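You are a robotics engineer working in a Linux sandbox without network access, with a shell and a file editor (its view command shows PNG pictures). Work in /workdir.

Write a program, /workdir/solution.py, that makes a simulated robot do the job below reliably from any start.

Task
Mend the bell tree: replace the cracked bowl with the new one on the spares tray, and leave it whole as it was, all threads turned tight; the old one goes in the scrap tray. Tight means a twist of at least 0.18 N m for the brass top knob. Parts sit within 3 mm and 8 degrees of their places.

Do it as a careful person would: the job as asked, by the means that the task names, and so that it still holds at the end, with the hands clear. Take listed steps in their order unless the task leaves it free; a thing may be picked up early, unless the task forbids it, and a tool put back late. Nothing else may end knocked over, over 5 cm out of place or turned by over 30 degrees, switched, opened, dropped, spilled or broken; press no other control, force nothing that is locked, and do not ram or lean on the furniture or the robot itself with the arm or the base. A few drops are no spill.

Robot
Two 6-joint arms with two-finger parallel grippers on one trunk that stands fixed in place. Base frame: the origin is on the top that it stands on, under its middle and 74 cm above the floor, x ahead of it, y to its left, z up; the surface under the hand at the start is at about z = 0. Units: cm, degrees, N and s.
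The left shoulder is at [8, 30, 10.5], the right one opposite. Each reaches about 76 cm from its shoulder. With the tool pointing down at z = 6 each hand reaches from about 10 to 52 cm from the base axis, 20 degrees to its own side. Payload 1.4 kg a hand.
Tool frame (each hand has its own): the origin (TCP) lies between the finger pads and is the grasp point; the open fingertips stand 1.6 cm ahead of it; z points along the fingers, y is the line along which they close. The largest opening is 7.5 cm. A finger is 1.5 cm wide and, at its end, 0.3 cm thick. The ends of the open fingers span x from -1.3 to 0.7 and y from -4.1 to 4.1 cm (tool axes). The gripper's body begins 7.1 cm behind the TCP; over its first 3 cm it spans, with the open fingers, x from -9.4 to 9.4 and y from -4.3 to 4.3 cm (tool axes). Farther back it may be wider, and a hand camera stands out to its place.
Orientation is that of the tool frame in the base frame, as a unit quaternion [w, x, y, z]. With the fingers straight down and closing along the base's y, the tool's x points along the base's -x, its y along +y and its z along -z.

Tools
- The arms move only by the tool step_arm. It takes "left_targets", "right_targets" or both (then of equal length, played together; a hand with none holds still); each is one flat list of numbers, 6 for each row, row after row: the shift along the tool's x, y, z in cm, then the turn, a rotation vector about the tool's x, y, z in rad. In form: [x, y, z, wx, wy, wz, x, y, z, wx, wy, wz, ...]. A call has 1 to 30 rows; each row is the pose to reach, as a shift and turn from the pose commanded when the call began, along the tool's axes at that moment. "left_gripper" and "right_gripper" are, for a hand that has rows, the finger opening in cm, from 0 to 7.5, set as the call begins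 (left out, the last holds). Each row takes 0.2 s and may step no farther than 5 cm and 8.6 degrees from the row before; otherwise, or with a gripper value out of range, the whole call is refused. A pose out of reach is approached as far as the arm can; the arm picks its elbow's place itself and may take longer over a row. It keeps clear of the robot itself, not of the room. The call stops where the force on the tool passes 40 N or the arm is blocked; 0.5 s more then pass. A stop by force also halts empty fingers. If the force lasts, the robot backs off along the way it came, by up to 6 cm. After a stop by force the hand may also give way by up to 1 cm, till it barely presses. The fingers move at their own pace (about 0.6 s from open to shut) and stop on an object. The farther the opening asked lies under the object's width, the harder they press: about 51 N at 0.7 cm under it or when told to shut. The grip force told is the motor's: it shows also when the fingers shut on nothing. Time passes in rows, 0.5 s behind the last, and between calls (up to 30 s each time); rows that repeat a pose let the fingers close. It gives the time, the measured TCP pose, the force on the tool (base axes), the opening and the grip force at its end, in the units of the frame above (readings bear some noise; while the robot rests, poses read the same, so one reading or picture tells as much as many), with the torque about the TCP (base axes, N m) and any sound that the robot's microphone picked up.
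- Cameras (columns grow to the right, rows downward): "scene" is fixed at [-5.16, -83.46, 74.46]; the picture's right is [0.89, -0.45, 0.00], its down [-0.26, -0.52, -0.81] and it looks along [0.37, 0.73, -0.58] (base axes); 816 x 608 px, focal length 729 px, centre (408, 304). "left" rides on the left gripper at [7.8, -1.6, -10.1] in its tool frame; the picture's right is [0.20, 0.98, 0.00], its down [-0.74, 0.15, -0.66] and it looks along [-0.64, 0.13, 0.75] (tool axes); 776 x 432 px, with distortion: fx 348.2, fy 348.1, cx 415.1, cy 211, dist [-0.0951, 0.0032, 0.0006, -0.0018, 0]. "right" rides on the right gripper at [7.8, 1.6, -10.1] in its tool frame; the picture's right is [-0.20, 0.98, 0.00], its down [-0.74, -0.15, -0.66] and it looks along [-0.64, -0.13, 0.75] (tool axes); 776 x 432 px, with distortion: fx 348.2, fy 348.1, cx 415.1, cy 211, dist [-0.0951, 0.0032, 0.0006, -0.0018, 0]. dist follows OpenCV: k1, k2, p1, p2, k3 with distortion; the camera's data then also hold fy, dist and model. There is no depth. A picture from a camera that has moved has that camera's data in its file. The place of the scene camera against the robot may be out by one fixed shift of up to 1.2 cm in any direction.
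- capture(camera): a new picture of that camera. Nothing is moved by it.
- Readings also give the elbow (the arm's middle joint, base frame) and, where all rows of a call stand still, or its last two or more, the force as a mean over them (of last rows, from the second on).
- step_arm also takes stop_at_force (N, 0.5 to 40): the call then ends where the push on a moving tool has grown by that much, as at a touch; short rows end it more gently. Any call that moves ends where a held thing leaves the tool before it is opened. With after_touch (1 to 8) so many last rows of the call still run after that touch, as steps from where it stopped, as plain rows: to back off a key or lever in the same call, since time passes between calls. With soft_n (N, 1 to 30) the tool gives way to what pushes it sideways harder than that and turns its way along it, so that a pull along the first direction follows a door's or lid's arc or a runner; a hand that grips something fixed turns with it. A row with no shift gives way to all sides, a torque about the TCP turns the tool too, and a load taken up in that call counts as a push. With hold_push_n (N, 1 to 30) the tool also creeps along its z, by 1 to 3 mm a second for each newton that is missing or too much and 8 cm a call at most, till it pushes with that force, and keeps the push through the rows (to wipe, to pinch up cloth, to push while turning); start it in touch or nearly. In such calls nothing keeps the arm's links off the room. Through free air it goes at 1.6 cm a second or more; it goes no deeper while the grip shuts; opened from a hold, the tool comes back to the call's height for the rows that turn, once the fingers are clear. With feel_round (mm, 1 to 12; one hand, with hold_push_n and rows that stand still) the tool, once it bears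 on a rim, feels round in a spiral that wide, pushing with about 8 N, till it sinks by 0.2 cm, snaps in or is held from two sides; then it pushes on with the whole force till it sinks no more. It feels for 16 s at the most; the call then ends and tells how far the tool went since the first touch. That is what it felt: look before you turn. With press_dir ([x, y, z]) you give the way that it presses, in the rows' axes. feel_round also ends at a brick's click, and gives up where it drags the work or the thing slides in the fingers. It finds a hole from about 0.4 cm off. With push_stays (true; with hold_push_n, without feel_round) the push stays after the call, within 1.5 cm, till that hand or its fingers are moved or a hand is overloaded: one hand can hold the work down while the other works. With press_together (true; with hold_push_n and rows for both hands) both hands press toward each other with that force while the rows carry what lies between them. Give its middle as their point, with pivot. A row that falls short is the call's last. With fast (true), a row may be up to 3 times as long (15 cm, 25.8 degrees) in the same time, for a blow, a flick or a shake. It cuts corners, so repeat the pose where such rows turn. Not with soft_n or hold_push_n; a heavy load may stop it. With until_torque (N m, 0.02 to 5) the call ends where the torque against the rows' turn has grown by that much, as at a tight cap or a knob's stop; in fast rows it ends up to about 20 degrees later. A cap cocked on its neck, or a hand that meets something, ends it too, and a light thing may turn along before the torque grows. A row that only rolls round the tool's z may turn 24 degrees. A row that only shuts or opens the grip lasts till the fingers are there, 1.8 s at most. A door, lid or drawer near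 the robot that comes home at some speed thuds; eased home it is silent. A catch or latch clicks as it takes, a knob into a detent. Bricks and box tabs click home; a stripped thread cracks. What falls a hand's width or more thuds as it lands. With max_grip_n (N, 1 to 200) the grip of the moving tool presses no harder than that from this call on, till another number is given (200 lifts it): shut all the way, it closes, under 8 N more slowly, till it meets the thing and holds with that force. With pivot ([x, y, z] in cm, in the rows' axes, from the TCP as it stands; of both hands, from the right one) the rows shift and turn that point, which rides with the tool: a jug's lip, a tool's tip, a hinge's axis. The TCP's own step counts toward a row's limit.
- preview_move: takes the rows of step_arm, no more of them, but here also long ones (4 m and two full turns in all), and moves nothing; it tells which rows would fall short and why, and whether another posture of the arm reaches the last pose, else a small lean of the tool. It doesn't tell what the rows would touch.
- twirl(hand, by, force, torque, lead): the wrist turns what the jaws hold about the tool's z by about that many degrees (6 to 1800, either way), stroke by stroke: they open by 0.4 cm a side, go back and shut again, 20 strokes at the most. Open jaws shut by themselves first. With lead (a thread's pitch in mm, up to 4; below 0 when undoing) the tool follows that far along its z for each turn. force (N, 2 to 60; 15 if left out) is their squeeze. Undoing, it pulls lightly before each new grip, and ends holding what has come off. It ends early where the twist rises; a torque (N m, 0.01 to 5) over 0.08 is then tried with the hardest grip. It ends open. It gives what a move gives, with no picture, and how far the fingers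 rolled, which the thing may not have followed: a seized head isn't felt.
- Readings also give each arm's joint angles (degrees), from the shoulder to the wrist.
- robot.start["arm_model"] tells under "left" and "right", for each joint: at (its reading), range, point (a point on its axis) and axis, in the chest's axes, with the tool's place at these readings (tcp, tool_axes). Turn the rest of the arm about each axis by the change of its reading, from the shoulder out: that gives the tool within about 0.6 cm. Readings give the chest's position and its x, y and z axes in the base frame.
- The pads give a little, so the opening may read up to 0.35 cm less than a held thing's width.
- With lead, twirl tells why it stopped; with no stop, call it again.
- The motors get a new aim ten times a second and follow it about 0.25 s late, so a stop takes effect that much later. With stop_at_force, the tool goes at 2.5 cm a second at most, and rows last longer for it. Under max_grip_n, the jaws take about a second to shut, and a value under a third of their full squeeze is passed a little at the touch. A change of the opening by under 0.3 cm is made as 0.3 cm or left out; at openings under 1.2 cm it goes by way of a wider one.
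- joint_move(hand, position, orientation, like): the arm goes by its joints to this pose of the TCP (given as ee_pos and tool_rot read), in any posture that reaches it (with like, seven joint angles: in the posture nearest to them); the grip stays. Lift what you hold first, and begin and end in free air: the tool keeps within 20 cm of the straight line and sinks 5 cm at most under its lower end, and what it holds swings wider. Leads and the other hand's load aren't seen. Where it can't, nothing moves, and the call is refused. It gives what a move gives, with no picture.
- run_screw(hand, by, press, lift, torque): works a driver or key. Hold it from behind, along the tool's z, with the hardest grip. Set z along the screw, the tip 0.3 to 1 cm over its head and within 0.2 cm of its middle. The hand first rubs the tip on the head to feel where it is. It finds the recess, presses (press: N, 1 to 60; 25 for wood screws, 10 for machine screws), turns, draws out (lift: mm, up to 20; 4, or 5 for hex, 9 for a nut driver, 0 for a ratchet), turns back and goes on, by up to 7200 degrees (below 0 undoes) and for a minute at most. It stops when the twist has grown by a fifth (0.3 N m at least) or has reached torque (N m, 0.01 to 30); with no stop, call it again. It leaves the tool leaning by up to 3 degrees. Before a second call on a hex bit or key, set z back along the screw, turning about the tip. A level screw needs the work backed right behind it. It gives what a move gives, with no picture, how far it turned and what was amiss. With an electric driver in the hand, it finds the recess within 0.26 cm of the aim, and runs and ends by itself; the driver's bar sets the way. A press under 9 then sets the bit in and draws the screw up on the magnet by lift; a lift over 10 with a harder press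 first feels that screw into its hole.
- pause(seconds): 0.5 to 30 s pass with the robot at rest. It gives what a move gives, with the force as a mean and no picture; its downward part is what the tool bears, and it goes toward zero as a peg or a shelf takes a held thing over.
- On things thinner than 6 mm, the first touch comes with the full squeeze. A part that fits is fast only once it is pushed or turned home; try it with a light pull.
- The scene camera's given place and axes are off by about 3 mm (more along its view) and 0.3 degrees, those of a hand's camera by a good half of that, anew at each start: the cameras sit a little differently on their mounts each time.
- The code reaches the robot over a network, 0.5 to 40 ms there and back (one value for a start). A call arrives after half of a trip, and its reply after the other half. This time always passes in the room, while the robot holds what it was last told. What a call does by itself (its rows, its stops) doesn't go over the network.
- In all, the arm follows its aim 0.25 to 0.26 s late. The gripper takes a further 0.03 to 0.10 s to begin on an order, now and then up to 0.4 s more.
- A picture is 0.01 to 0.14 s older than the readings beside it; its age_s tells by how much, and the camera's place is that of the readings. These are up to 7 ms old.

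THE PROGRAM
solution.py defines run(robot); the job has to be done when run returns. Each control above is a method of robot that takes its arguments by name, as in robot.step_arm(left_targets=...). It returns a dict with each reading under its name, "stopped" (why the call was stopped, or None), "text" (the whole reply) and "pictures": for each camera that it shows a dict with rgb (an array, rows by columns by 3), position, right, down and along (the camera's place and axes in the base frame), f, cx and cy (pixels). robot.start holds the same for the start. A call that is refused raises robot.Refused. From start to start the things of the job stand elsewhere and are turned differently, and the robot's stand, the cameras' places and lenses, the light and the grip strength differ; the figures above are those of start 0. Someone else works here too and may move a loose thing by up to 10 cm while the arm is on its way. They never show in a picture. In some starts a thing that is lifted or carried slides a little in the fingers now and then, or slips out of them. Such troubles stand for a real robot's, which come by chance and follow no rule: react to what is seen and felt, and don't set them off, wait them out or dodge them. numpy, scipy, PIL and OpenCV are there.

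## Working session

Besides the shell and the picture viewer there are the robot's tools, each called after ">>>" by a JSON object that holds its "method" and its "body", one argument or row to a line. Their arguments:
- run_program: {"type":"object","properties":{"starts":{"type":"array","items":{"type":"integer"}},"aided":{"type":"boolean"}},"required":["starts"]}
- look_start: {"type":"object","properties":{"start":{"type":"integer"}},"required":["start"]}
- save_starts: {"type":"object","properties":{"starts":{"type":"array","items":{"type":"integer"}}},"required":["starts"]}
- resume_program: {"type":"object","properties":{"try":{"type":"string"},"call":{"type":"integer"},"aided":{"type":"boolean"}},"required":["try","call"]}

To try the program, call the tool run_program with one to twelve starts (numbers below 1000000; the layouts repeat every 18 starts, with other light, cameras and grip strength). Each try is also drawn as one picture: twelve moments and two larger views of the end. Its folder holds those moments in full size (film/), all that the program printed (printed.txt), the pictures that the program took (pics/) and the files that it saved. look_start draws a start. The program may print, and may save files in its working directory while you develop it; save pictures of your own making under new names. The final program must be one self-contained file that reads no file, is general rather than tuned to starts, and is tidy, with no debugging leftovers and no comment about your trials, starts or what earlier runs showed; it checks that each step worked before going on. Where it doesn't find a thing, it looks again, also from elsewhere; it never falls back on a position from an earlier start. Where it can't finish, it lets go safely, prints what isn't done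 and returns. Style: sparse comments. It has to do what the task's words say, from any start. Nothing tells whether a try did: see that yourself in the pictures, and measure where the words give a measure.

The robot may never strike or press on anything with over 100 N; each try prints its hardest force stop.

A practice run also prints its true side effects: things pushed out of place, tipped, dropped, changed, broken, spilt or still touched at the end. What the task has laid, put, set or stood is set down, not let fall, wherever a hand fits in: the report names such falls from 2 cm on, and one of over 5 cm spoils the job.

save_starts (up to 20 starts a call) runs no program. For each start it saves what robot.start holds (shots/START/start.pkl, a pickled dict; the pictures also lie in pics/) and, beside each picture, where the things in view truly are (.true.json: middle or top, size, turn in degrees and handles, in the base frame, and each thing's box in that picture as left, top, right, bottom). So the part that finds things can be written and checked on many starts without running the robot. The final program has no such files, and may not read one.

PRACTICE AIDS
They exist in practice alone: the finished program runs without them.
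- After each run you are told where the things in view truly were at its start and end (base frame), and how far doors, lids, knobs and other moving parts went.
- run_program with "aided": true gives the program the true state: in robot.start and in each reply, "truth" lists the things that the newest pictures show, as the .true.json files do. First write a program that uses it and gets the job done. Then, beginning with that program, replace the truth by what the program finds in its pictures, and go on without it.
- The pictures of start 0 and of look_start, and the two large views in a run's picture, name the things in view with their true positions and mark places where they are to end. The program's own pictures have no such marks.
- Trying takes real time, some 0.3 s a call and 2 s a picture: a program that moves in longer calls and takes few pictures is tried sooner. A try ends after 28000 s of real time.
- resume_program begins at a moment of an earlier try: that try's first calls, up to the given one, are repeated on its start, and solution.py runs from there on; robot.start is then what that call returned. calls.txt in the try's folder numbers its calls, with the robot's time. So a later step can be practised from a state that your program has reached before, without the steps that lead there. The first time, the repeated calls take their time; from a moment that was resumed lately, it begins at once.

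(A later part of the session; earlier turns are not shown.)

>>> {"method": "run_program", "body": {
  "starts": [20,21,22,25,26,27,28,29,30,31,33,35],
  "aided": true
}}

```text
start 20: the program ran to its end; ended at 761 s after 567 calls; force stops 0; side effects: none; picture: runs/012_start20/film.png
truly, at the start (base frame, cm): bell tree stand middle [22.6, -0.4, 10.1], turned -90.0 degrees; bowl middle [22.6, -0.4, 4.6], turned -90.0 degrees; bowl middle [22.6, -0.4, 7.1], turned -90.0 degrees; bowl middle [22.6, -0.4, 9.6], turned -90.0 degrees; bowl middle [29.8, 22.4, 1.5], turned -88.0 degrees; bowl middle [22.6, -0.4, 14.6], turned -90.0 degrees; bowl middle [22.6, -0.4, 17.0], turned -90.0 degrees; red collar middle [22.6, -0.4, 18.4], turned -90.0 degrees; brass top knob middle [22.6, -0.4, 20.2], turned -90.0 degrees; cracked bowl middle [22.6, -0.4, 12.1], turned -90.0 degrees; scrap tray top [28.2, -23.8, 0.4], turned -91.0 degrees; bell tree leaflet middle [55.3, -36.3, 13.3], turned -92.0 degrees; scrap tray middle [28.2, -23.8, 1.3], turned -91.0 degrees; spares tray middle [28.4, 19.5, 0.6], turned -76.0 degrees; blue t-shirt middle [48.7, -1.9, 3.2], its own corners (two of the hem, then the upper outer ends) [[56.6, -1.5, 0.1], [49.4, -2.3, 0.1], [43.8, 7.9, 0.1], [54.2, -9.6, 0.1]], the middle of its top edge [40.3, 0.3, 0.5], 20% lying open
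truly, at the end (base frame, cm): bell tree stand middle [22.6, -0.5, 10.1], turned -90.0 degrees; bowl middle [22.6, -0.5, 4.6], turned -91.0 degrees; bowl middle [22.6, -0.5, 7.1], turned -93.0 degrees; bowl middle [22.6, -0.5, 9.6], turned -94.0 degrees; bowl middle [22.6, -0.4, 12.0], turned 153.0 degrees; bowl middle [22.6, -0.4, 14.5], turned -99.0 degrees; bowl middle [22.6, -0.5, 17.0], turned -101.0 degrees; red collar middle [22.6, -0.4, 18.4], turned -100.0 degrees; brass top knob middle [22.6, -0.5, 20.1], turned -11.0 degrees; cracked bowl middle [28.3, -24.6, 1.3], turned -165.0 degrees; scrap tray top [28.2, -24.4, 0.4], turned -91.0 degrees; scrap tray middle [28.2, -24.4, 1.3], turned -91.0 degrees; spares tray middle [28.7, 19.4, 0.6], turned -77.0 degrees; bell tree leaflet middle [55.3, -36.3, 13.3], turned -92.0 degrees; blue t-shirt middle [48.7, -1.9, 3.2], its own corners (two of the hem, then the upper outer ends) [[56.6, -1.5, 0.1], [49.4, -2.3, 0.1], [43.8, 7.9, 0.1], [54.2, -9.6, 0.1]], the middle of its top edge [40.3, 0.3, 0.5], 20% lying open
The bell tree is mended.

start 21: the program ran to its end; ended at 46 s after 46 calls; force stops 0; side effects: none; picture: runs/012_start21/film.png
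truly, at the start (base frame, cm): bell tree stand middle [18.4, 5.0, 10.1], turned -87.0 degrees; bowl middle [18.4, 5.0, 4.6], turned -87.0 degrees; bowl middle [18.4, 5.0, 7.1], turned -87.0 degrees; bowl middle [18.4, 5.0, 9.6], turned -87.0 degrees; bowl middle [27.4, 31.0, 1.5], turned -139.0 degrees; bowl middle [18.4, 5.0, 14.6], turned -87.0 degrees; bowl middle [18.4, 5.0, 17.0], turned -87.0 degrees; red collar middle [18.4, 5.0, 18.4], turned -87.0 degrees; brass top knob middle [18.4, 5.0, 20.2], turned -87.0 degrees; cracked bowl middle [18.4, 5.0, 12.1], turned -87.0 degrees; scrap tray top [22.4, -11.9, 0.4], turned -98.0 degrees; bell tree leaflet middle [51.3, -25.6, 13.3], turned -94.0 degrees; spares tray middle [24.3, 30.5, 0.6], turned -86.0 degrees; blue t-shirt middle [43.7, 8.1, 3.2], its own corners (two of the hem, then the upper outer ends) [[51.6, 8.5, 0.1], [44.4, 7.7, 0.1], [38.8, 17.9, 0.1], [49.2, 0.4, 0.1]], the middle of its top edge [35.3, 10.3, 0.5], 20% lying open; scrap tray middle [22.4, -11.9, 1.3], turned -98.0 degrees; light switch rocker middle [68.4, -40.0, 45.3], turned to 7.0 degrees (shut -7.0, open 7.0)
truly, at the end (base frame, cm): bell tree stand middle [18.4, 5.0, 10.1], turned -87.0 degrees; bowl middle [18.4, 5.0, 4.6], turned -87.0 degrees; bowl middle [18.4, 5.0, 7.1], turned -87.0 degrees; bowl middle [18.4, 5.0, 9.6], turned -87.0 degrees; bowl middle [27.4, 31.0, 1.5], turned -139.0 degrees; bowl middle [18.4, 5.0, 14.6], turned -87.0 degrees; bowl middle [18.4, 5.0, 17.0], turned -87.0 degrees; cracked bowl middle [18.4, 5.0, 12.1], turned -87.0 degrees; scrap tray top [22.4, -11.9, 0.4], turned -98.0 degrees; spares tray middle [24.3, 30.5, 0.6], turned -86.0 degrees; bell tree leaflet middle [51.3, -25.6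, 13.3], turned -94.0 degrees; scrap tray middle [22.4, -11.9, 1.3], turned -98.0 degrees; blue t-shirt middle [43.7, 8.1, 3.2], its own corners (two of the hem, then the upper outer ends) [[51.6, 8.5, 0.1], [44.4, 7.7, 0.1], [38.8, 17.9, 0.1], [49.2, 0.4, 0.1]], the middle of its top edge [35.3, 10.3, 0.5], 20% lying open
truly, parts that move: light switch rocker turns from -7 (shut) to 7 (open) degrees: 7 at the start, 7 to 7 on the way, 7 at the end
Not done: looking the job over, and all that follows (the scrap tray was not found).

start 22: the program ran to its end; ended at 32 s after 36 calls; force stops 0; side effects: none; picture: runs/012_start22/film.png
truly, at the start (base frame, cm): bell tree stand middle [24.1, 9.0, 10.1], turned -114.0 degrees; bowl middle [24.1, 9.0, 4.6], turned -114.0 degrees; bowl middle [24.1, 9.0, 7.1], turned -114.0 degrees; bowl middle [24.1, 9.0, 9.6], turned -114.0 degrees; bowl middle [30.8, 34.0, 1.5], turned -33.0 degrees; bowl middle [24.1, 9.0, 14.6], turned -114.0 degrees; bowl middle [24.1, 9.0, 17.0], turned -114.0 degrees; red collar middle [24.1, 9.0, 18.4], turned -114.0 degrees; brass top knob middle [24.1, 9.0, 20.2], turned -114.0 degrees; cracked bowl middle [24.1, 9.0, 12.1], turned -114.0 degrees; bell tree leaflet middle [54.5, -29.0, 13.3], turned -88.0 degrees; spares tray middle [29.7, 31.9, 0.6], turned -95.0 degrees; scrap tray middle [27.6, -14.1, 1.3], turned -92.0 degrees; blue t-shirt middle [48.7, 8.1, 3.2], its own corners (two of the hem, then the upper outer ends) [[56.6, 8.5, 0.1], [49.4, 7.7, 0.1], [43.8, 17.9, 0.1], [54.2, 0.4, 0.1]], the middle of its top edge [40.3, 10.3, 0.5], 20% lying open
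truly, at the end (base frame, cm): bell tree stand middle [24.1, 9.0, 10.1], turned -114.0 degrees; bowl middle [24.1, 9.0, 4.6], turned -114.0 degrees; bowl middle [24.1, 9.0, 7.1], turned -114.0 degrees; bowl middle [24.1, 9.0, 9.6], turned -114.0 degrees; bowl middle [30.8, 34.0, 1.5], turned -33.0 degrees; bowl middle [24.1, 9.0, 14.6], turned -114.0 degrees; bowl middle [24.1, 9.0, 17.0], turned -114.0 degrees; red collar middle [24.1, 9.0, 18.4], turned -114.0 degrees; brass top knob middle [24.1, 9.0, 20.2], turned -114.0 degrees; cracked bowl middle [24.1, 9.0, 12.1], turned -114.0 degrees; scrap tray top [27.6, -14.1, 0.4], turned -92.0 degrees; spares tray middle [29.7, 31.9, 0.6], turned -95.0 degrees; bell tree leaflet middle [54.5, -29.0, 13.3], turned -88.0 degrees; scrap tray middle [27.6, -14.1, 1.3], turned -92.0 degrees; blue t-shirt middle [48.7, 8.1, 3.2], its own corners (two of the hem, then the upper outer ends) [[56.6, 8.5, 0.1], [49.4, 7.7, 0.1], [43.8, 17.9, 0.1], [54.2, 0.4, 0.1]], the middle of its top edge [40.3, 10.3, 0.5], 20% lying open
Not done: looking the job over, and all that follows (there is no room on the table for the parts).

start 25: the program ran to its end; ended at 769 s after 560 calls; force stops 0; side effects: none; picture: runs/012_start25/film.png
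truly, at the start (base frame, cm): bell tree stand middle [23.1, 5.8, 10.1], turned -129.0 degrees; bowl middle [23.1, 5.8, 4.6], turned -129.0 degrees; bowl middle [23.1, 5.8, 7.1], turned -129.0 degrees; bowl middle [23.1, 5.8, 9.6], turned -129.0 degrees; bowl middle [30.3, 33.2, 1.5], turned 22.0 degrees; bowl middle [23.1, 5.8, 14.6], turned -129.0 degrees; bowl middle [23.1, 5.8, 17.0], turned -129.0 degrees; red collar middle [23.1, 5.8, 18.4], turned -129.0 degrees; brass top knob middle [23.1, 5.8, 20.2], turned -129.0 degrees; cracked bowl middle [23.1, 5.8, 12.1], turned -129.0 degrees; scrap tray top [28.9, -12.9, 0.4], turned -99.0 degrees; bell tree leaflet middle [53.7, -25.5, 13.3], turned -93.0 degrees; spares tray middle [28.7, 30.8, 0.6], turned -97.0 degrees; scrap tray middle [28.9, -12.9, 1.3], turned -99.0 degrees; blue t-shirt middle [48.7, 8.1, 3.2], its own corners (two of the hem, then the upper outer ends) [[56.6, 8.5, 0.1], [49.4, 7.7, 0.1], [43.8, 17.9, 0.1], [54.2, 0.4, 0.1]], the middle of its top edge [40.3, 10.3, 0.5], 20% lying open
truly, at the end (base frame, cm): bell tree stand middle [23.1, 5.8, 10.1], turned -129.0 degrees; bowl middle [23.1, 5.8, 4.6], turned -131.0 degrees; bowl middle [23.1, 5.8, 7.1], turned -133.0 degrees; bowl middle [23.1, 5.8, 9.6], turned -134.0 degrees; bowl middle [23.2, 5.8, 12.1], turned -87.0 degrees; bowl middle [23.2, 5.9, 14.5], turned -150.0 degrees; bowl middle [23.1, 5.8, 17.0], turned -151.0 degrees; red collar middle [23.2, 5.8, 18.4], turned -152.0 degrees; brass top knob middle [23.1, 5.8, 20.1], turned -52.0 degrees; cracked bowl middle [29.1, -12.9, 1.3], turned -160.0 degrees; scrap tray top [28.9, -12.9, 0.4], turned -99.0 degrees; spares tray middle [28.8, 30.8, 0.6], turned -97.0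 degrees; bell tree leaflet middle [53.7, -25.5, 13.3], turned -93.0 degrees; scrap tray middle [28.9, -12.9, 1.3], turned -99.0 degrees; blue t-shirt middle [48.7, 8.1, 3.2], its own corners (two of the hem, then the upper outer ends) [[56.6, 8.5, 0.1], [49.4, 7.7, 0.1], [43.8, 17.9, 0.1], [54.2, 0.4, 0.1]], the middle of its top edge [40.3, 10.3, 0.5], 20% lying open
The bell tree is mended.

start 26: the program ran to its end; ended at 22 s after 21 calls; force stops 0; side effects: none; picture: runs/012_start26/film.png
truly, at the start (base frame, cm): bell tree stand middle [17.6, 6.0, 10.1], turned -51.0 degrees; bowl middle [17.6, 6.0, 4.6], turned -51.0 degrees; bowl middle [17.6, 6.0, 7.1], turned -51.0 degrees; bowl middle [17.6, 6.0, 9.6], turned -51.0 degrees; bowl middle [27.0, 27.9, 1.5], turned 69.0 degrees; bowl middle [17.6, 6.0, 14.6], turned -51.0 degrees; bowl middle [17.6, 6.0, 17.0], turned -51.0 degrees; red collar middle [17.6, 6.0, 18.4], turned -51.0 degrees; brass top knob middle [17.6, 6.0, 20.2], turned -51.0 degrees; cracked bowl middle [17.6, 6.0, 12.1], turned -51.0 degrees; scrap tray top [29.3, -13.0, 0.4], turned -97.0 degrees; bell tree leaflet middle [53.7, -26.3, 13.3], turned -82.0 degrees; spares tray middle [29.3, 27.8, 0.6], turned -79.0 degrees; scrap tray middle [29.3, -13.0, 1.3], turned -97.0 degrees; blue t-shirt middle [48.7, 8.1, 3.2], its own corners (two of the hem, then the upper outer ends) [[56.6, 8.5, 0.1], [49.4, 7.7, 0.1], [43.8, 17.9, 0.1], [54.2, 0.4, 0.1]], the middle of its top edge [40.3, 10.3, 0.5], 20% lying open
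truly, at the end (base frame, cm): bell tree stand middle [17.6, 6.0, 10.1], turned -51.0 degrees; bowl middle [17.6, 6.0, 4.6], turned -51.0 degrees; bowl middle [17.6, 6.0, 7.1], turned -51.0 degrees; bowl middle [17.6, 6.0, 9.6], turned -51.0 degrees; bowl middle [27.0, 27.9, 1.5], turned 69.0 degrees; bowl middle [17.6, 6.0, 14.6], turned -51.0 degrees; wooden spacer middle [17.6, 6.0, 16.6], turned -51.0 degrees; bowl middle [17.6, 6.0, 17.0], turned -51.0 degrees; red collar middle [17.6, 6.0, 18.4], turned -51.0 degrees; brass top knob middle [17.6, 6.0, 20.2], turned -51.0 degrees; cracked bowl middle [17.6, 6.0, 12.1], turned -51.0 degrees; scrap tray top [29.3, -13.0, 0.4], turned -97.0 degrees; spares tray middle [29.3, 27.8, 0.6], turned -79.0 degrees; bell tree leaflet middle [53.7, -26.3, 13.3], turned -82.0 degrees; scrap tray middle [29.3, -13.0, 1.3], turned -97.0 degrees; blue t-shirt middle [48.7, 8.1, 3.2], its own corners (two of the hem, then the upper outer ends) [[56.6, 8.5, 0.1], [49.4, 7.7, 0.1], [43.8, 17.9, 0.1], [54.2, 0.4, 0.1]], the middle of its top edge [40.3, 10.3, 0.5], 20% lying open
Not done: looking the job over, and all that follows (the spares tray was not found).

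start 27: the program ran to its end; ended at 301 s after 196 calls; force stops 0; side effects: none; picture: runs/012_start27/film.png
truly, at the start (base frame, cm): bell tree stand middle [24.0, 15.1, 10.1], turned -56.0 degrees; bowl middle [24.0, 15.1, 4.6], turned -56.0 degrees; bowl middle [24.0, 15.1, 7.1], turned -56.0 degrees; bowl middle [24.0, 15.1, 9.6], turned -56.0 degrees; bowl middle [28.0, 37.7, 1.5], turned -151.0 degrees; bowl middle [24.0, 15.1, 14.6], turned -56.0 degrees; bowl middle [24.0, 15.1, 17.0], turned -56.0 degrees; red collar middle [24.0, 15.1, 18.4], turned -56.0 degrees; brass top knob middle [24.0, 15.1, 20.2], turned -56.0 degrees; cracked bowl middle [24.0, 15.1, 12.1], turned -56.0 degrees; scrap tray top [27.2, -9.2, 0.4], turned -62.0 degrees; bell tree leaflet middle [54.3, -24.2, 13.3], turned -85.0 degrees; spares tray middle [26.6, 34.9, 0.6], turned -93.0 degrees; blue t-shirt middle [48.7, 13.1, 3.2], its own corners (two of the hem, then the upper outer ends) [[56.6, 13.5, 0.1], [49.4, 12.7, 0.1], [43.8, 22.9, 0.1], [54.2, 5.4, 0.1]], the middle of its top edge [40.3, 15.3, 0.5], 20% lying open; scrap tray middle [27.2, -9.2, 1.3], turned -62.0 degrees
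truly, at the end (base frame, cm): bell tree stand middle [24.0, 15.1, 10.1], turned -56.0 degrees; bowl middle [28.0, 37.7, 1.5], turned -151.0 degrees; wooden spacer middle [39.6, 29.4, 1.1], turned -11.0 degrees; bowl middle [25.1, 47.1, 0.9], turned 23.0 degrees; wooden spacer middle [38.6, 38.1, 1.1], turned -4.0 degrees; bowl middle [18.9, 52.3, 0.9], turned 41.0 degrees; red collar middle [35.3, 46.5, 0.5], turned 11.0 degrees; scrap tray top [27.2, -9.2, 0.4], turned -62.0 degrees; spares tray middle [26.6, 34.9, 0.6], turned -93.0 degrees; bell tree leaflet middle [54.3, -24.2, 13.3], turned -85.0 degrees; scrap tray middle [27.2, -9.2, 1.3], turned -62.0 degrees; blue t-shirt middle [48.7, 13.1, 3.2], its own corners (two of the hem, then the upper outer ends) [[56.6, 13.5, 0.1], [49.4, 12.7, 0.1], [43.8, 22.9, 0.1], [54.2, 5.4, 0.1]], the middle of its top edge [40.3, 15.3, 0.5], 20% lying open
Not done: scrapping the cracked bowl, and all that follows (the right hand cannot get to [24.2 14.9 13.3]).

start 28: the program ran to its end; ended at 186 s after 97 calls; force stops 0; side effects: none; picture: runs/012_start28/film.png
truly, at the start (base frame, cm): bell tree stand middle [22.7, 8.7, 10.1], turned -141.0 degrees; bowl middle [22.7, 8.7, 4.6], turned -141.0 degrees; bowl middle [22.7, 8.7, 7.1], turned -141.0 degrees; bowl middle [22.7, 8.7, 9.6], turned -141.0 degrees; bowl middle [29.7, 32.5, 1.5], turned -146.0 degrees; bowl middle [22.7, 8.7, 14.6], turned -141.0 degrees; bowl middle [22.7, 8.7, 17.0], turned -141.0 degrees; red collar middle [22.7, 8.7, 18.4], turned -141.0 degrees; brass top knob middle [22.7, 8.7, 20.2], turned -141.0 degrees; cracked bowl middle [22.7, 8.7, 12.1], turned -141.0 degrees; spares tray middle [26.5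, 30.3, 0.6], turned -107.0 degrees; bell tree leaflet middle [58.0, -24.3, 13.3], turned -92.0 degrees; scrap tray middle [26.9, -13.0, 1.3], turned -71.0 degrees; blue t-shirt middle [48.7, 8.1, 3.2], its own corners (two of the hem, then the upper outer ends) [[56.6, 8.5, 0.1], [49.4, 7.7, 0.1], [43.8, 17.9, 0.1], [54.2, 0.4, 0.1]], the middle of its top edge [40.3, 10.3, 0.5], 20% lying open
truly, at the end (base frame, cm): bell tree stand middle [22.7, 8.7, 10.1], turned -141.0 degrees; bowl middle [22.7, 8.7, 4.6], turned -141.0 degrees; bowl middle [22.7, 8.7, 7.1], turned -141.0 degrees; bowl middle [22.7, 8.7, 9.6], turned -141.0 degrees; bowl middle [29.7, 32.5, 1.5], turned -146.0 degrees; bowl middle [22.7, 8.7, 14.6], turned -141.0 degrees; bowl middle [22.7, 8.7, 17.0], turned -141.0 degrees; red collar middle [22.7, 8.7, 18.4], turned -141.0 degrees; brass top knob middle [22.6, 8.7, 20.8], turned -41.0 degrees; cracked bowl middle [22.7, 8.7, 12.1], turned -141.0 degrees; scrap tray top [26.9, -13.0, 0.4], turned -71.0 degrees; spares tray middle [26.5, 30.3, 0.6], turned -107.0 degrees; scrap tray middle [26.9, -13.0, 1.3], turned -71.0 degrees; bell tree leaflet middle [58.0, -24.3, 13.3], turned -92.0 degrees; blue t-shirt middle [48.7, 8.1, 3.2], its own corners (two of the hem, then the upper outer ends) [[56.6, 8.5, 0.1], [49.4, 7.7, 0.1], [43.8, 17.9, 0.1], [54.2, 0.4, 0.1]], the middle of its top edge [40.3, 10.3, 0.5], 20% lying open
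Not done: taking off the knob, and all that follows (the left hand cannot get to [22.8  8.3 22.6]).

start 29: the program ran to its end; ended at 764 s after 557 calls; force stops 0; side effects: none; picture: runs/012_start29/film.png
truly, at the start (base frame, cm): bell tree stand middle [21.1, 7.3, 10.1], turned -108.0 degrees; bowl middle [21.1, 7.3, 4.6], turned -108.0 degrees; bowl middle [21.1, 7.3, 7.1], turned -108.0 degrees; bowl middle [21.1, 7.3, 9.6], turned -108.0 degrees; bowl middle [34.4, 28.8, 1.5], turned 148.0 degrees; bowl middle [21.1, 7.3, 14.6], turned -108.0 degrees; bowl middle [21.1, 7.3, 17.0], turned -108.0 degrees; red collar middle [21.1, 7.3, 18.4], turned -108.0 degrees; brass top knob middle [21.1, 7.3, 20.2], turned -108.0 degrees; cracked bowl middle [21.1, 7.3, 12.1], turned -108.0 degrees; scrap tray top [28.7, -13.5, 0.4], turned -102.0 degrees; spares tray middle [31.8, 30.4, 0.6], turned -86.0 degrees; bell tree leaflet middle [56.6, -25.1, 13.3], turned -97.0 degrees; scrap tray middle [28.7, -13.5, 1.3], turned -102.0 degrees; blue t-shirt middle [48.7, 8.1, 3.2], its own corners (two of the hem, then the upper outer ends) [[56.6, 8.5, 0.1], [49.4, 7.7, 0.1], [43.8, 17.9, 0.1], [54.2, 0.4, 0.1]], the middle of its top edge [40.3, 10.3, 0.5], 20% lying open
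truly, at the end (base frame, cm): bell tree stand middle [21.1, 7.3, 10.1], turned -108.0 degrees; bowl middle [21.1, 7.3, 4.6], turned -109.0 degrees; bowl middle [21.1, 7.3, 7.1], turned -110.0 degrees; bowl middle [21.1, 7.3, 9.6], turned -111.0 degrees; bowl middle [21.0, 7.4, 12.0], turned 129.0 degrees; bowl middle [21.1, 7.4, 14.5], turned -114.0 degrees; bowl middle [21.1, 7.4, 17.0], turned -112.0 degrees; red collar middle [21.1, 7.4, 18.4], turned -115.0 degrees; brass top knob middle [21.1, 7.3, 20.1], turned -123.0 degrees; cracked bowl middle [28.8, -13.5, 1.3], turned -139.0 degrees; scrap tray top [28.7, -13.5, 0.4], turned -102.0 degrees; spares tray middle [31.8, 30.4, 0.6], turned -86.0 degrees; bell tree leaflet middle [56.6, -25.1, 13.3], turned -97.0 degrees; scrap tray middle [28.7, -13.5, 1.3], turned -102.0 degrees; blue t-shirt middle [48.7, 8.1, 3.2], its own corners (two of the hem, then the upper outer ends) [[56.6, 8.5, 0.1], [49.4, 7.7, 0.1], [43.8, 17.9, 0.1], [54.2, 0.4, 0.1]], the middle of its top edge [40.3, 10.3, 0.5], 20% lying open
The bell tree is mended.

start 30: the program ran to its end; ended at 185 s after 97 calls; force stops 0; side effects: none; picture: runs/012_start30/film.png
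truly, at the start (base frame, cm): bell tree stand middle [20.3, 8.4, 10.1], turned -69.0 degrees; bowl middle [20.3, 8.4, 4.6], turned -69.0 degrees; bowl middle [20.3, 8.4, 7.1], turned -69.0 degrees; bowl middle [20.3, 8.4, 9.6], turned -69.0 degrees; bowl middle [29.3, 36.0, 1.5], turned 11.0 degrees; bowl middle [20.3, 8.4, 14.6], turned -69.0 degrees; bowl middle [20.3, 8.4, 17.0], turned -69.0 degrees; red collar middle [20.3, 8.4, 18.4], turned -69.0 degrees; brass top knob middle [20.3, 8.4, 20.2], turned -69.0 degrees; cracked bowl middle [20.3, 8.4, 12.1], turned -69.0 degrees; scrap tray top [29.4, -8.8, 0.4], turned -91.0 degrees; bell tree leaflet middle [57.1, -25.3, 13.3], turned -84.0 degrees; spares tray middle [28.0, 37.0, 0.6], turned -90.0 degrees; blue t-shirt middle [48.7, 13.1, 3.2], its own corners (two of the hem, then the upper outer ends) [[56.6, 13.5, 0.1], [49.4, 12.7, 0.1], [43.8, 22.9, 0.1], [54.2, 5.4, 0.1]], the middle of its top edge [40.3, 15.3, 0.5], 20% lying open; scrap tray middle [29.4, -8.8, 1.3], turned -91.0 degrees
truly, at the end (base frame, cm): bell tree stand middle [20.3, 8.4, 10.1], turned -69.0 degrees; bowl middle [20.3, 8.4, 4.6], turned -69.0 degrees; bowl middle [20.3, 8.4, 7.1], turned -69.0 degrees; bowl middle [20.3, 8.4, 9.6], turned -69.0 degrees; bowl middle [29.3, 36.0, 1.5], turned 11.0 degrees; bowl middle [20.3, 8.4, 14.6], turned -69.0 degrees; bowl middle [20.3, 8.4, 17.0], turned -69.0 degrees; red collar middle [20.3, 8.4, 18.4], turned -69.0 degrees; brass top knob middle [20.3, 8.4, 20.8], turned 46.0 degrees; cracked bowl middle [20.3, 8.4, 12.1], turned -69.0 degrees; scrap tray top [29.4, -8.8, 0.4], turned -91.0 degrees; spares tray middle [28.0, 37.0, 0.6], turned -90.0 degrees; bell tree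 leaflet middle [57.1, -25.3, 13.3], turned -84.0 degrees; scrap tray middle [29.4, -8.8, 1.3], turned -91.0 degrees; blue t-shirt middle [48.7, 13.1, 3.2], its own corners (two of the hem, then the upper outer ends) [[56.6, 13.5, 0.1], [49.4, 12.7, 0.1], [43.8, 22.9, 0.1], [54.2, 5.4, 0.1]], the middle of its top edge [40.3, 15.3, 0.5], 20% lying open
Not done: taking off the knob, and all that follows (the left hand cannot get to [20.1  8.2 22.6]).

start 31: the program ran to its end; ended at 799 s after 613 calls; force stops 0; side effects: none; picture: runs/012_start31/film.png
truly, at the start (base frame, cm): bell tree stand middle [19.7, -0.1, 10.1], turned -33.0 degrees; bowl middle [19.7, -0.1, 4.6], turned -33.0 degrees; bowl middle [19.7, -0.1, 7.1], turned -33.0 degrees; bowl middle [19.7, -0.1, 9.6], turned -33.0 degrees; bowl middle [30.5, 18.5, 1.5], turned 94.0 degrees; bowl middle [19.7, -0.1, 14.6], turned -33.0 degrees; bowl middle [19.7, -0.1, 17.0], turned -33.0 degrees; red collar middle [19.7, -0.1, 18.4], turned -33.0 degrees; brass top knob middle [19.7, -0.1, 20.2], turned -32.0 degrees; cracked bowl middle [19.7, -0.1, 12.1], turned -33.0 degrees; scrap tray top [27.8, -21.8, 0.4], turned -88.0 degrees; spares tray middle [30.5, 18.5, 0.6], turned -86.0 degrees; bell tree leaflet middle [56.1, -38.4, 13.3], turned -89.0 degrees; scrap tray middle [27.8, -21.8, 1.3], turned -88.0 degrees; blue t-shirt middle [48.7, -1.9, 3.2], its own corners (two of the hem, then the upper outer ends) [[56.6, -1.5, 0.1], [49.4, -2.3, 0.1], [43.8, 7.9, 0.1], [54.2, -9.6, 0.1]], the middle of its top edge [40.3, 0.3, 0.5], 20% lying open
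truly, at the end (base frame, cm): bell tree stand middle [19.7, -0.1, 10.1], turned -33.0 degrees; bowl middle [19.7, -0.1, 4.6], turned -35.0 degrees; bowl middle [19.7, -0.1, 7.1], turned -36.0 degrees; bowl middle [19.7, -0.1, 9.6], turned -38.0 degrees; bowl middle [19.7, 0.0, 12.1], turned 64.0 degrees; bowl middle [19.7, -0.1, 14.5], turned -44.0 degrees; bowl middle [19.7, -0.1, 17.0], turned -43.0 degrees; red collar middle [19.7, -0.1, 18.4], turned -51.0 degrees; brass top knob middle [19.7, -0.1, 20.1], turned 54.0 degrees; cracked bowl middle [27.7, -22.4, 1.3], turned -107.0 degrees; scrap tray top [27.8, -21.9, 0.4], turned -88.0 degrees; scrap tray middle [27.8, -21.9, 1.3], turned -88.0 degrees; spares tray middle [30.5, 18.5, 0.6], turned -86.0 degrees; bell tree leaflet middle [56.1, -38.4, 13.3], turned -89.0 degrees; blue t-shirt middle [48.7, -1.9, 3.2], its own corners (two of the hem, then the upper outer ends) [[56.6, -1.5, 0.1], [49.4, -2.3, 0.1], [43.8, 7.9, 0.1], [54.2, -9.6, 0.1]], the middle of its top edge [40.3, 0.3, 0.5], 20% lying open
The bell tree is mended.

start 33: the program ran to its end; ended at 22 s after 24 calls; force stops 0; side effects: none; picture: runs/012_start33/film.png
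truly, at the start (base frame, cm): bell tree stand middle [24.8, 6.9, 10.1], turned -75.0 degrees; bowl middle [24.8, 6.9, 4.6], turned -75.0 degrees; bowl middle [24.8, 6.9, 7.1], turned -75.0 degrees; bowl middle [24.8, 6.9, 9.6], turned -75.0 degrees; bowl middle [34.4, 29.3, 1.5], turned 168.0 degrees; bowl middle [24.8, 6.9, 14.6], turned -75.0 degrees; bowl middle [24.8, 6.9, 17.0], turned -75.0 degrees; red collar middle [24.8, 6.9, 18.4], turned -75.0 degrees; brass top knob middle [24.8, 6.9, 20.2], turned -75.0 degrees; cracked bowl middle [24.8, 6.9, 12.1], turned -75.0 degrees; scrap tray top [27.3, -13.7, 0.4], turned -92.0 degrees; spares tray middle [31.7, 30.7, 0.6], turned -126.0 degrees; bell tree leaflet middle [55.2, -25.6, 13.3], turned -94.0 degrees; scrap tray middle [27.3, -13.7, 1.3], turned -92.0 degrees; blue t-shirt middle [48.7, 8.1, 3.2], its own corners (two of the hem, then the upper outer ends) [[56.6, 8.5, 0.1], [49.4, 7.7, 0.1], [43.8, 17.9, 0.1], [54.2, 0.4, 0.1]], the middle of its top edge [40.3, 10.3, 0.5], 20% lying open
truly, at the end (base frame, cm): bell tree stand middle [24.8, 6.9, 10.1], turned -75.0 degrees; bowl middle [24.8, 6.9, 4.6], turned -75.0 degrees; bowl middle [24.8, 6.9, 7.1], turned -75.0 degrees; bowl middle [24.8, 6.9, 9.6], turned -75.0 degrees; bowl middle [34.4, 29.3, 1.5], turned 168.0 degrees; bowl middle [24.8, 6.9, 14.6], turned -75.0 degrees; wooden spacer middle [24.8, 6.9, 16.6], turned -75.0 degrees; bowl middle [24.8, 6.9, 17.0], turned -75.0 degrees; red collar middle [24.8, 6.9, 18.4], turned -75.0 degrees; brass top knob middle [24.8, 6.9, 20.2], turned -75.0 degrees; cracked bowl middle [24.8, 6.9, 12.1], turned -75.0 degrees; scrap tray top [27.3, -13.7, 0.4], turned -92.0 degrees; spares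 tray middle [31.7, 30.7, 0.6], turned -126.0 degrees; bell tree leaflet middle [55.2, -25.6, 13.3], turned -94.0 degrees; scrap tray middle [27.3, -13.7, 1.3], turned -92.0 degrees; blue t-shirt middle [48.7, 8.1, 3.2], its own corners (two of the hem, then the upper outer ends) [[56.6, 8.5, 0.1], [49.4, 7.7, 0.1], [43.8, 17.9, 0.1], [54.2, 0.4, 0.1]], the middle of its top edge [40.3, 10.3, 0.5], 20% lying open
Not done: looking the job over, and all that follows (the spares tray was not found).

start 35: the program ran to its end; ended at 726 s after 550 calls; force stops 0; side effects: none; picture: runs/012_start35/film.png
truly, at the start (base frame, cm): bell tree stand middle [24.5, 6.9, 10.1], turned -115.0 degrees; bowl middle [24.5, 6.9, 4.6], turned -115.0 degrees; bowl middle [24.5, 6.9, 7.1], turned -115.0 degrees; bowl middle [24.5, 6.9, 9.6], turned -115.0 degrees; bowl middle [25.3, 28.6, 1.5], turned 74.0 degrees; bowl middle [24.5, 6.9, 14.6], turned -115.0 degrees; bowl middle [24.5, 6.9, 17.0], turned -115.0 degrees; red collar middle [24.5, 6.9, 18.4], turned -115.0 degrees; brass top knob middle [24.5, 6.9, 20.2], turned -115.0 degrees; cracked bowl middle [24.5, 6.9, 12.1], turned -115.0 degrees; bell tree leaflet middle [55.2, -27.7, 13.3], turned -93.0 degrees; spares tray middle [25.3, 28.6, 0.6], turned -106.0 degrees; scrap tray middle [29.4, -11.8, 1.3], turned -98.0 degrees; blue t-shirt middle [48.7, 8.1, 3.2], its own corners (two of the hem, then the upper outer ends) [[56.6, 8.5, 0.1], [49.4, 7.7, 0.1], [43.8, 17.9, 0.1], [54.2, 0.4, 0.1]], the middle of its top edge [40.3, 10.3, 0.5], 20% lying open
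truly, at the end (base frame, cm): bell tree stand middle [24.5, 6.9, 10.1], turned -115.0 degrees; bowl middle [24.5, 6.9, 4.6], turned -116.0 degrees; bowl middle [24.5, 6.9, 7.1], turned -118.0 degrees; bowl middle [24.5, 6.9, 9.6], turned -119.0 degrees; bowl middle [24.6, 6.8, 12.1], turned 66.0 degrees; bowl middle [24.6, 6.9, 14.5], turned -124.0 degrees; bowl middle [24.6, 6.9, 17.0], turned -124.0 degrees; red collar middle [24.5, 6.8, 18.4], turned -127.0 degrees; brass top knob middle [24.5, 6.9, 20.1], turned -133.0 degrees; cracked bowl middle [29.4, -12.3, 1.3], turned -140.0 degrees; scrap tray top [29.4, -11.8, 0.4], turned -98.0 degrees; spares tray middle [25.5, 28.7, 0.6], turned -106.0 degrees; bell tree leaflet middle [55.2, -27.7, 13.3], turned -93.0 degrees; scrap tray middle [29.4, -11.8, 1.3], turned -98.0 degrees; blue t-shirt middle [48.7, 8.1, 3.2], its own corners (two of the hem, then the upper outer ends) [[56.6, 8.5, 0.1], [49.4, 7.7, 0.1], [43.8, 17.9, 0.1], [54.2, 0.4, 0.1]], the middle of its top edge [40.3, 10.3, 0.5], 20% lying open
The bell tree is mended.
```

```bash
cd /workdir/dev; ls; wc -l src/*; cat src/1_geo.py src/2_parts.py
```

```text
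a_geo.py
all.sh
base0.py
build.sh
c_parts.py
d_hand.py
e1.py
e2.py
e3.py
e4.py
e5.py
e6.py
e7.py
e8.py
e_head.py
ed.py
fake.py
fit0.pkl
fit6.pkl
fitall.pkl
lib.py
lib2.py
load.py
mont.py
sec.sh
src
summ.py
t1.py
t10.py
t11.py
t12.py
t13.py
t14.py
t15.py
t2.py
t3.py
t4.py
t5.py
t6.py
t7.py
t8.py
t9.py
tools.py
vis0.py
z_dev.py
   69 src/1_geo.py
   52 src/2_parts.py
  305 src/3_vis.py
  235 src/4_hand.py
  667 src/5_job.py
 1328 total
"""Mends the bell tree: strips it down to the cracked bowl, swaps that for the spare and builds it up again.

The left hand does the work; the right one lends its camera for threading and scraps the old bowl.
Lengths are in cm, yaw and lean in degrees.
"""
from types import SimpleNamespace

import cv2
import numpy as np
from scipy.optimize import least_squares
from scipy.spatial.transform import Rotation

UP = np.array([0.0, 0.0, 1.0])
FLAT = np.array([1.0, 1.0, 0.0])


class Trouble(Exception):
    pass


def norm(v):
    return float(np.linalg.norm(v))


def unit(v):
    return np.asarray(v, float) / norm(v)


def rot(v):
    return Rotation.from_rotvec(v).as_matrix()


def rotvec(R):
    return Rotation.from_matrix(R).as_rotvec()


def spin(yaw):
    return rot(np.radians(yaw) * UP)


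def angle(a, b):
    return np.degrees(np.arccos(np.clip(unit(a) @ unit(b), -1, 1)))


def across(axis):
    a = unit(np.cross([0, 1, 0] if abs(axis[1]) < 0.9 else [1, 0, 0], axis))
    return a, np.cross(axis, a)


def heading(yaw):
    return np.array([np.cos(np.radians(yaw)), np.sin(np.radians(yaw)), 0.0])


def course(v):
    return np.degrees(np.arctan2(v[1], v[0]))


def attitude(yaw, lean):
    """Fingers down and closing level, then tipped by lean towards the heading yaw."""
    return spin(yaw) @ np.diag([-1.0, 1.0, -1.0]) @ rot([0, -np.radians(lean), 0])


def grid(xs, ys, z=0.0):
    return np.stack(np.meshgrid(xs, ys, [z], indexing='ij'), -1).reshape(-1, 3).astype(float)


def ramp(x, lo, hi):
    return np.clip((x - lo) / (hi - lo), 0, 1)


# Shapes are lists of coaxial convex pieces, each a profile of (radius, height).
ROD_TOP = 20.1
BASE = [np.array([(6.18, 0), (6.18, 1.16), (5.92, 1.31)])]
SPACER = [np.array([(0.66, 0), (0.75, 0.1), (0.75, 2.08), (0.64, 2.2)])]
COLLAR = [np.array([(1.09, 0), (1.09, 0.9)])]
KNOB = [np.array([(1.3, 0.08), (1.32, 1.08), (1.12, 1.2)]),
        np.array([(0.58, 1.3), (0.71, 1.55), (0.7, 1.85), (0.5, 2.2), (0.25, 2.38), (0.02, 2.51)])]
SCRAP_TRAY = SimpleNamespace(name='scrap tray', tint='red', half=6.0, low=0.0, high=2.5, floor=0.4)
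SPARES_TRAY = SimpleNamespace(name='spares tray', tint='green', half=5.3, low=0.6, high=0.6, floor=0.6)


def bowl_shape(radius):
    r = radius - 0.05
    dome = [(0.04, 1.1), (0.155, 1.35), (0.33, 1.55), (0.55, 1.71), (1, 1.77)]
    return [np.array([(r, 0.02), (r + 0.01, 0.75)] + [(r - k * (r - 0.8), z) for k, z in dome])]


def rod_shape(low):
    return [np.array([(0.28, low), (0.28, ROD_TOP - 0.1), (0.18, ROD_TOP)])]


def raised(shape, by):
    return [piece + [0, by] for piece in shape]


class Part:
    """seat: height of its foot in the tree; bite: of the fingertips, and hole: of its bore's mouth, over that foot."""

    def __init__(self, kind, name, shape, seat, tint, width, bite, hole=0.0):
        self.kind, self.name, self.shape, self.seat, self.tint = kind, name, shape, seat, tint
        self.width, self.bite, self.hole = width, bite, hole
        self.height = shape[-1][:, 1].max()
        self.place = None


def make_stack():
    stack = []
    for i in range(6):
        z, radius = 3.69 + 2.491 * i, 3 - 0.2 * i
        stack.append(Part('spacer', 'spacer %d' % (i + 1), SPACER, z - 0.69, 'brown', 1.5, 0.8))
        stack.append(Part('bowl', 'bowl %d' % (i + 1), bowl_shape(radius), z, 'brass', 2 * radius, 0.15, 1.5))
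    return stack + [Part('collar', 'the collar', COLLAR, 17.95, 'red', 2.15, 0.45),
                    Part('knob', 'the knob', KNOB, 18.9, 'brass', 2.6, 0.22)]


def tree_shape(stack, origin):
    pieces = BASE + [piece for part in stack for piece in raised(part.shape, part.seat)]
    if stack[-1].kind != 'knob':
        pieces += rod_shape(stack[-1].seat + stack[-1].height)
    return raised(pieces, -origin)
```

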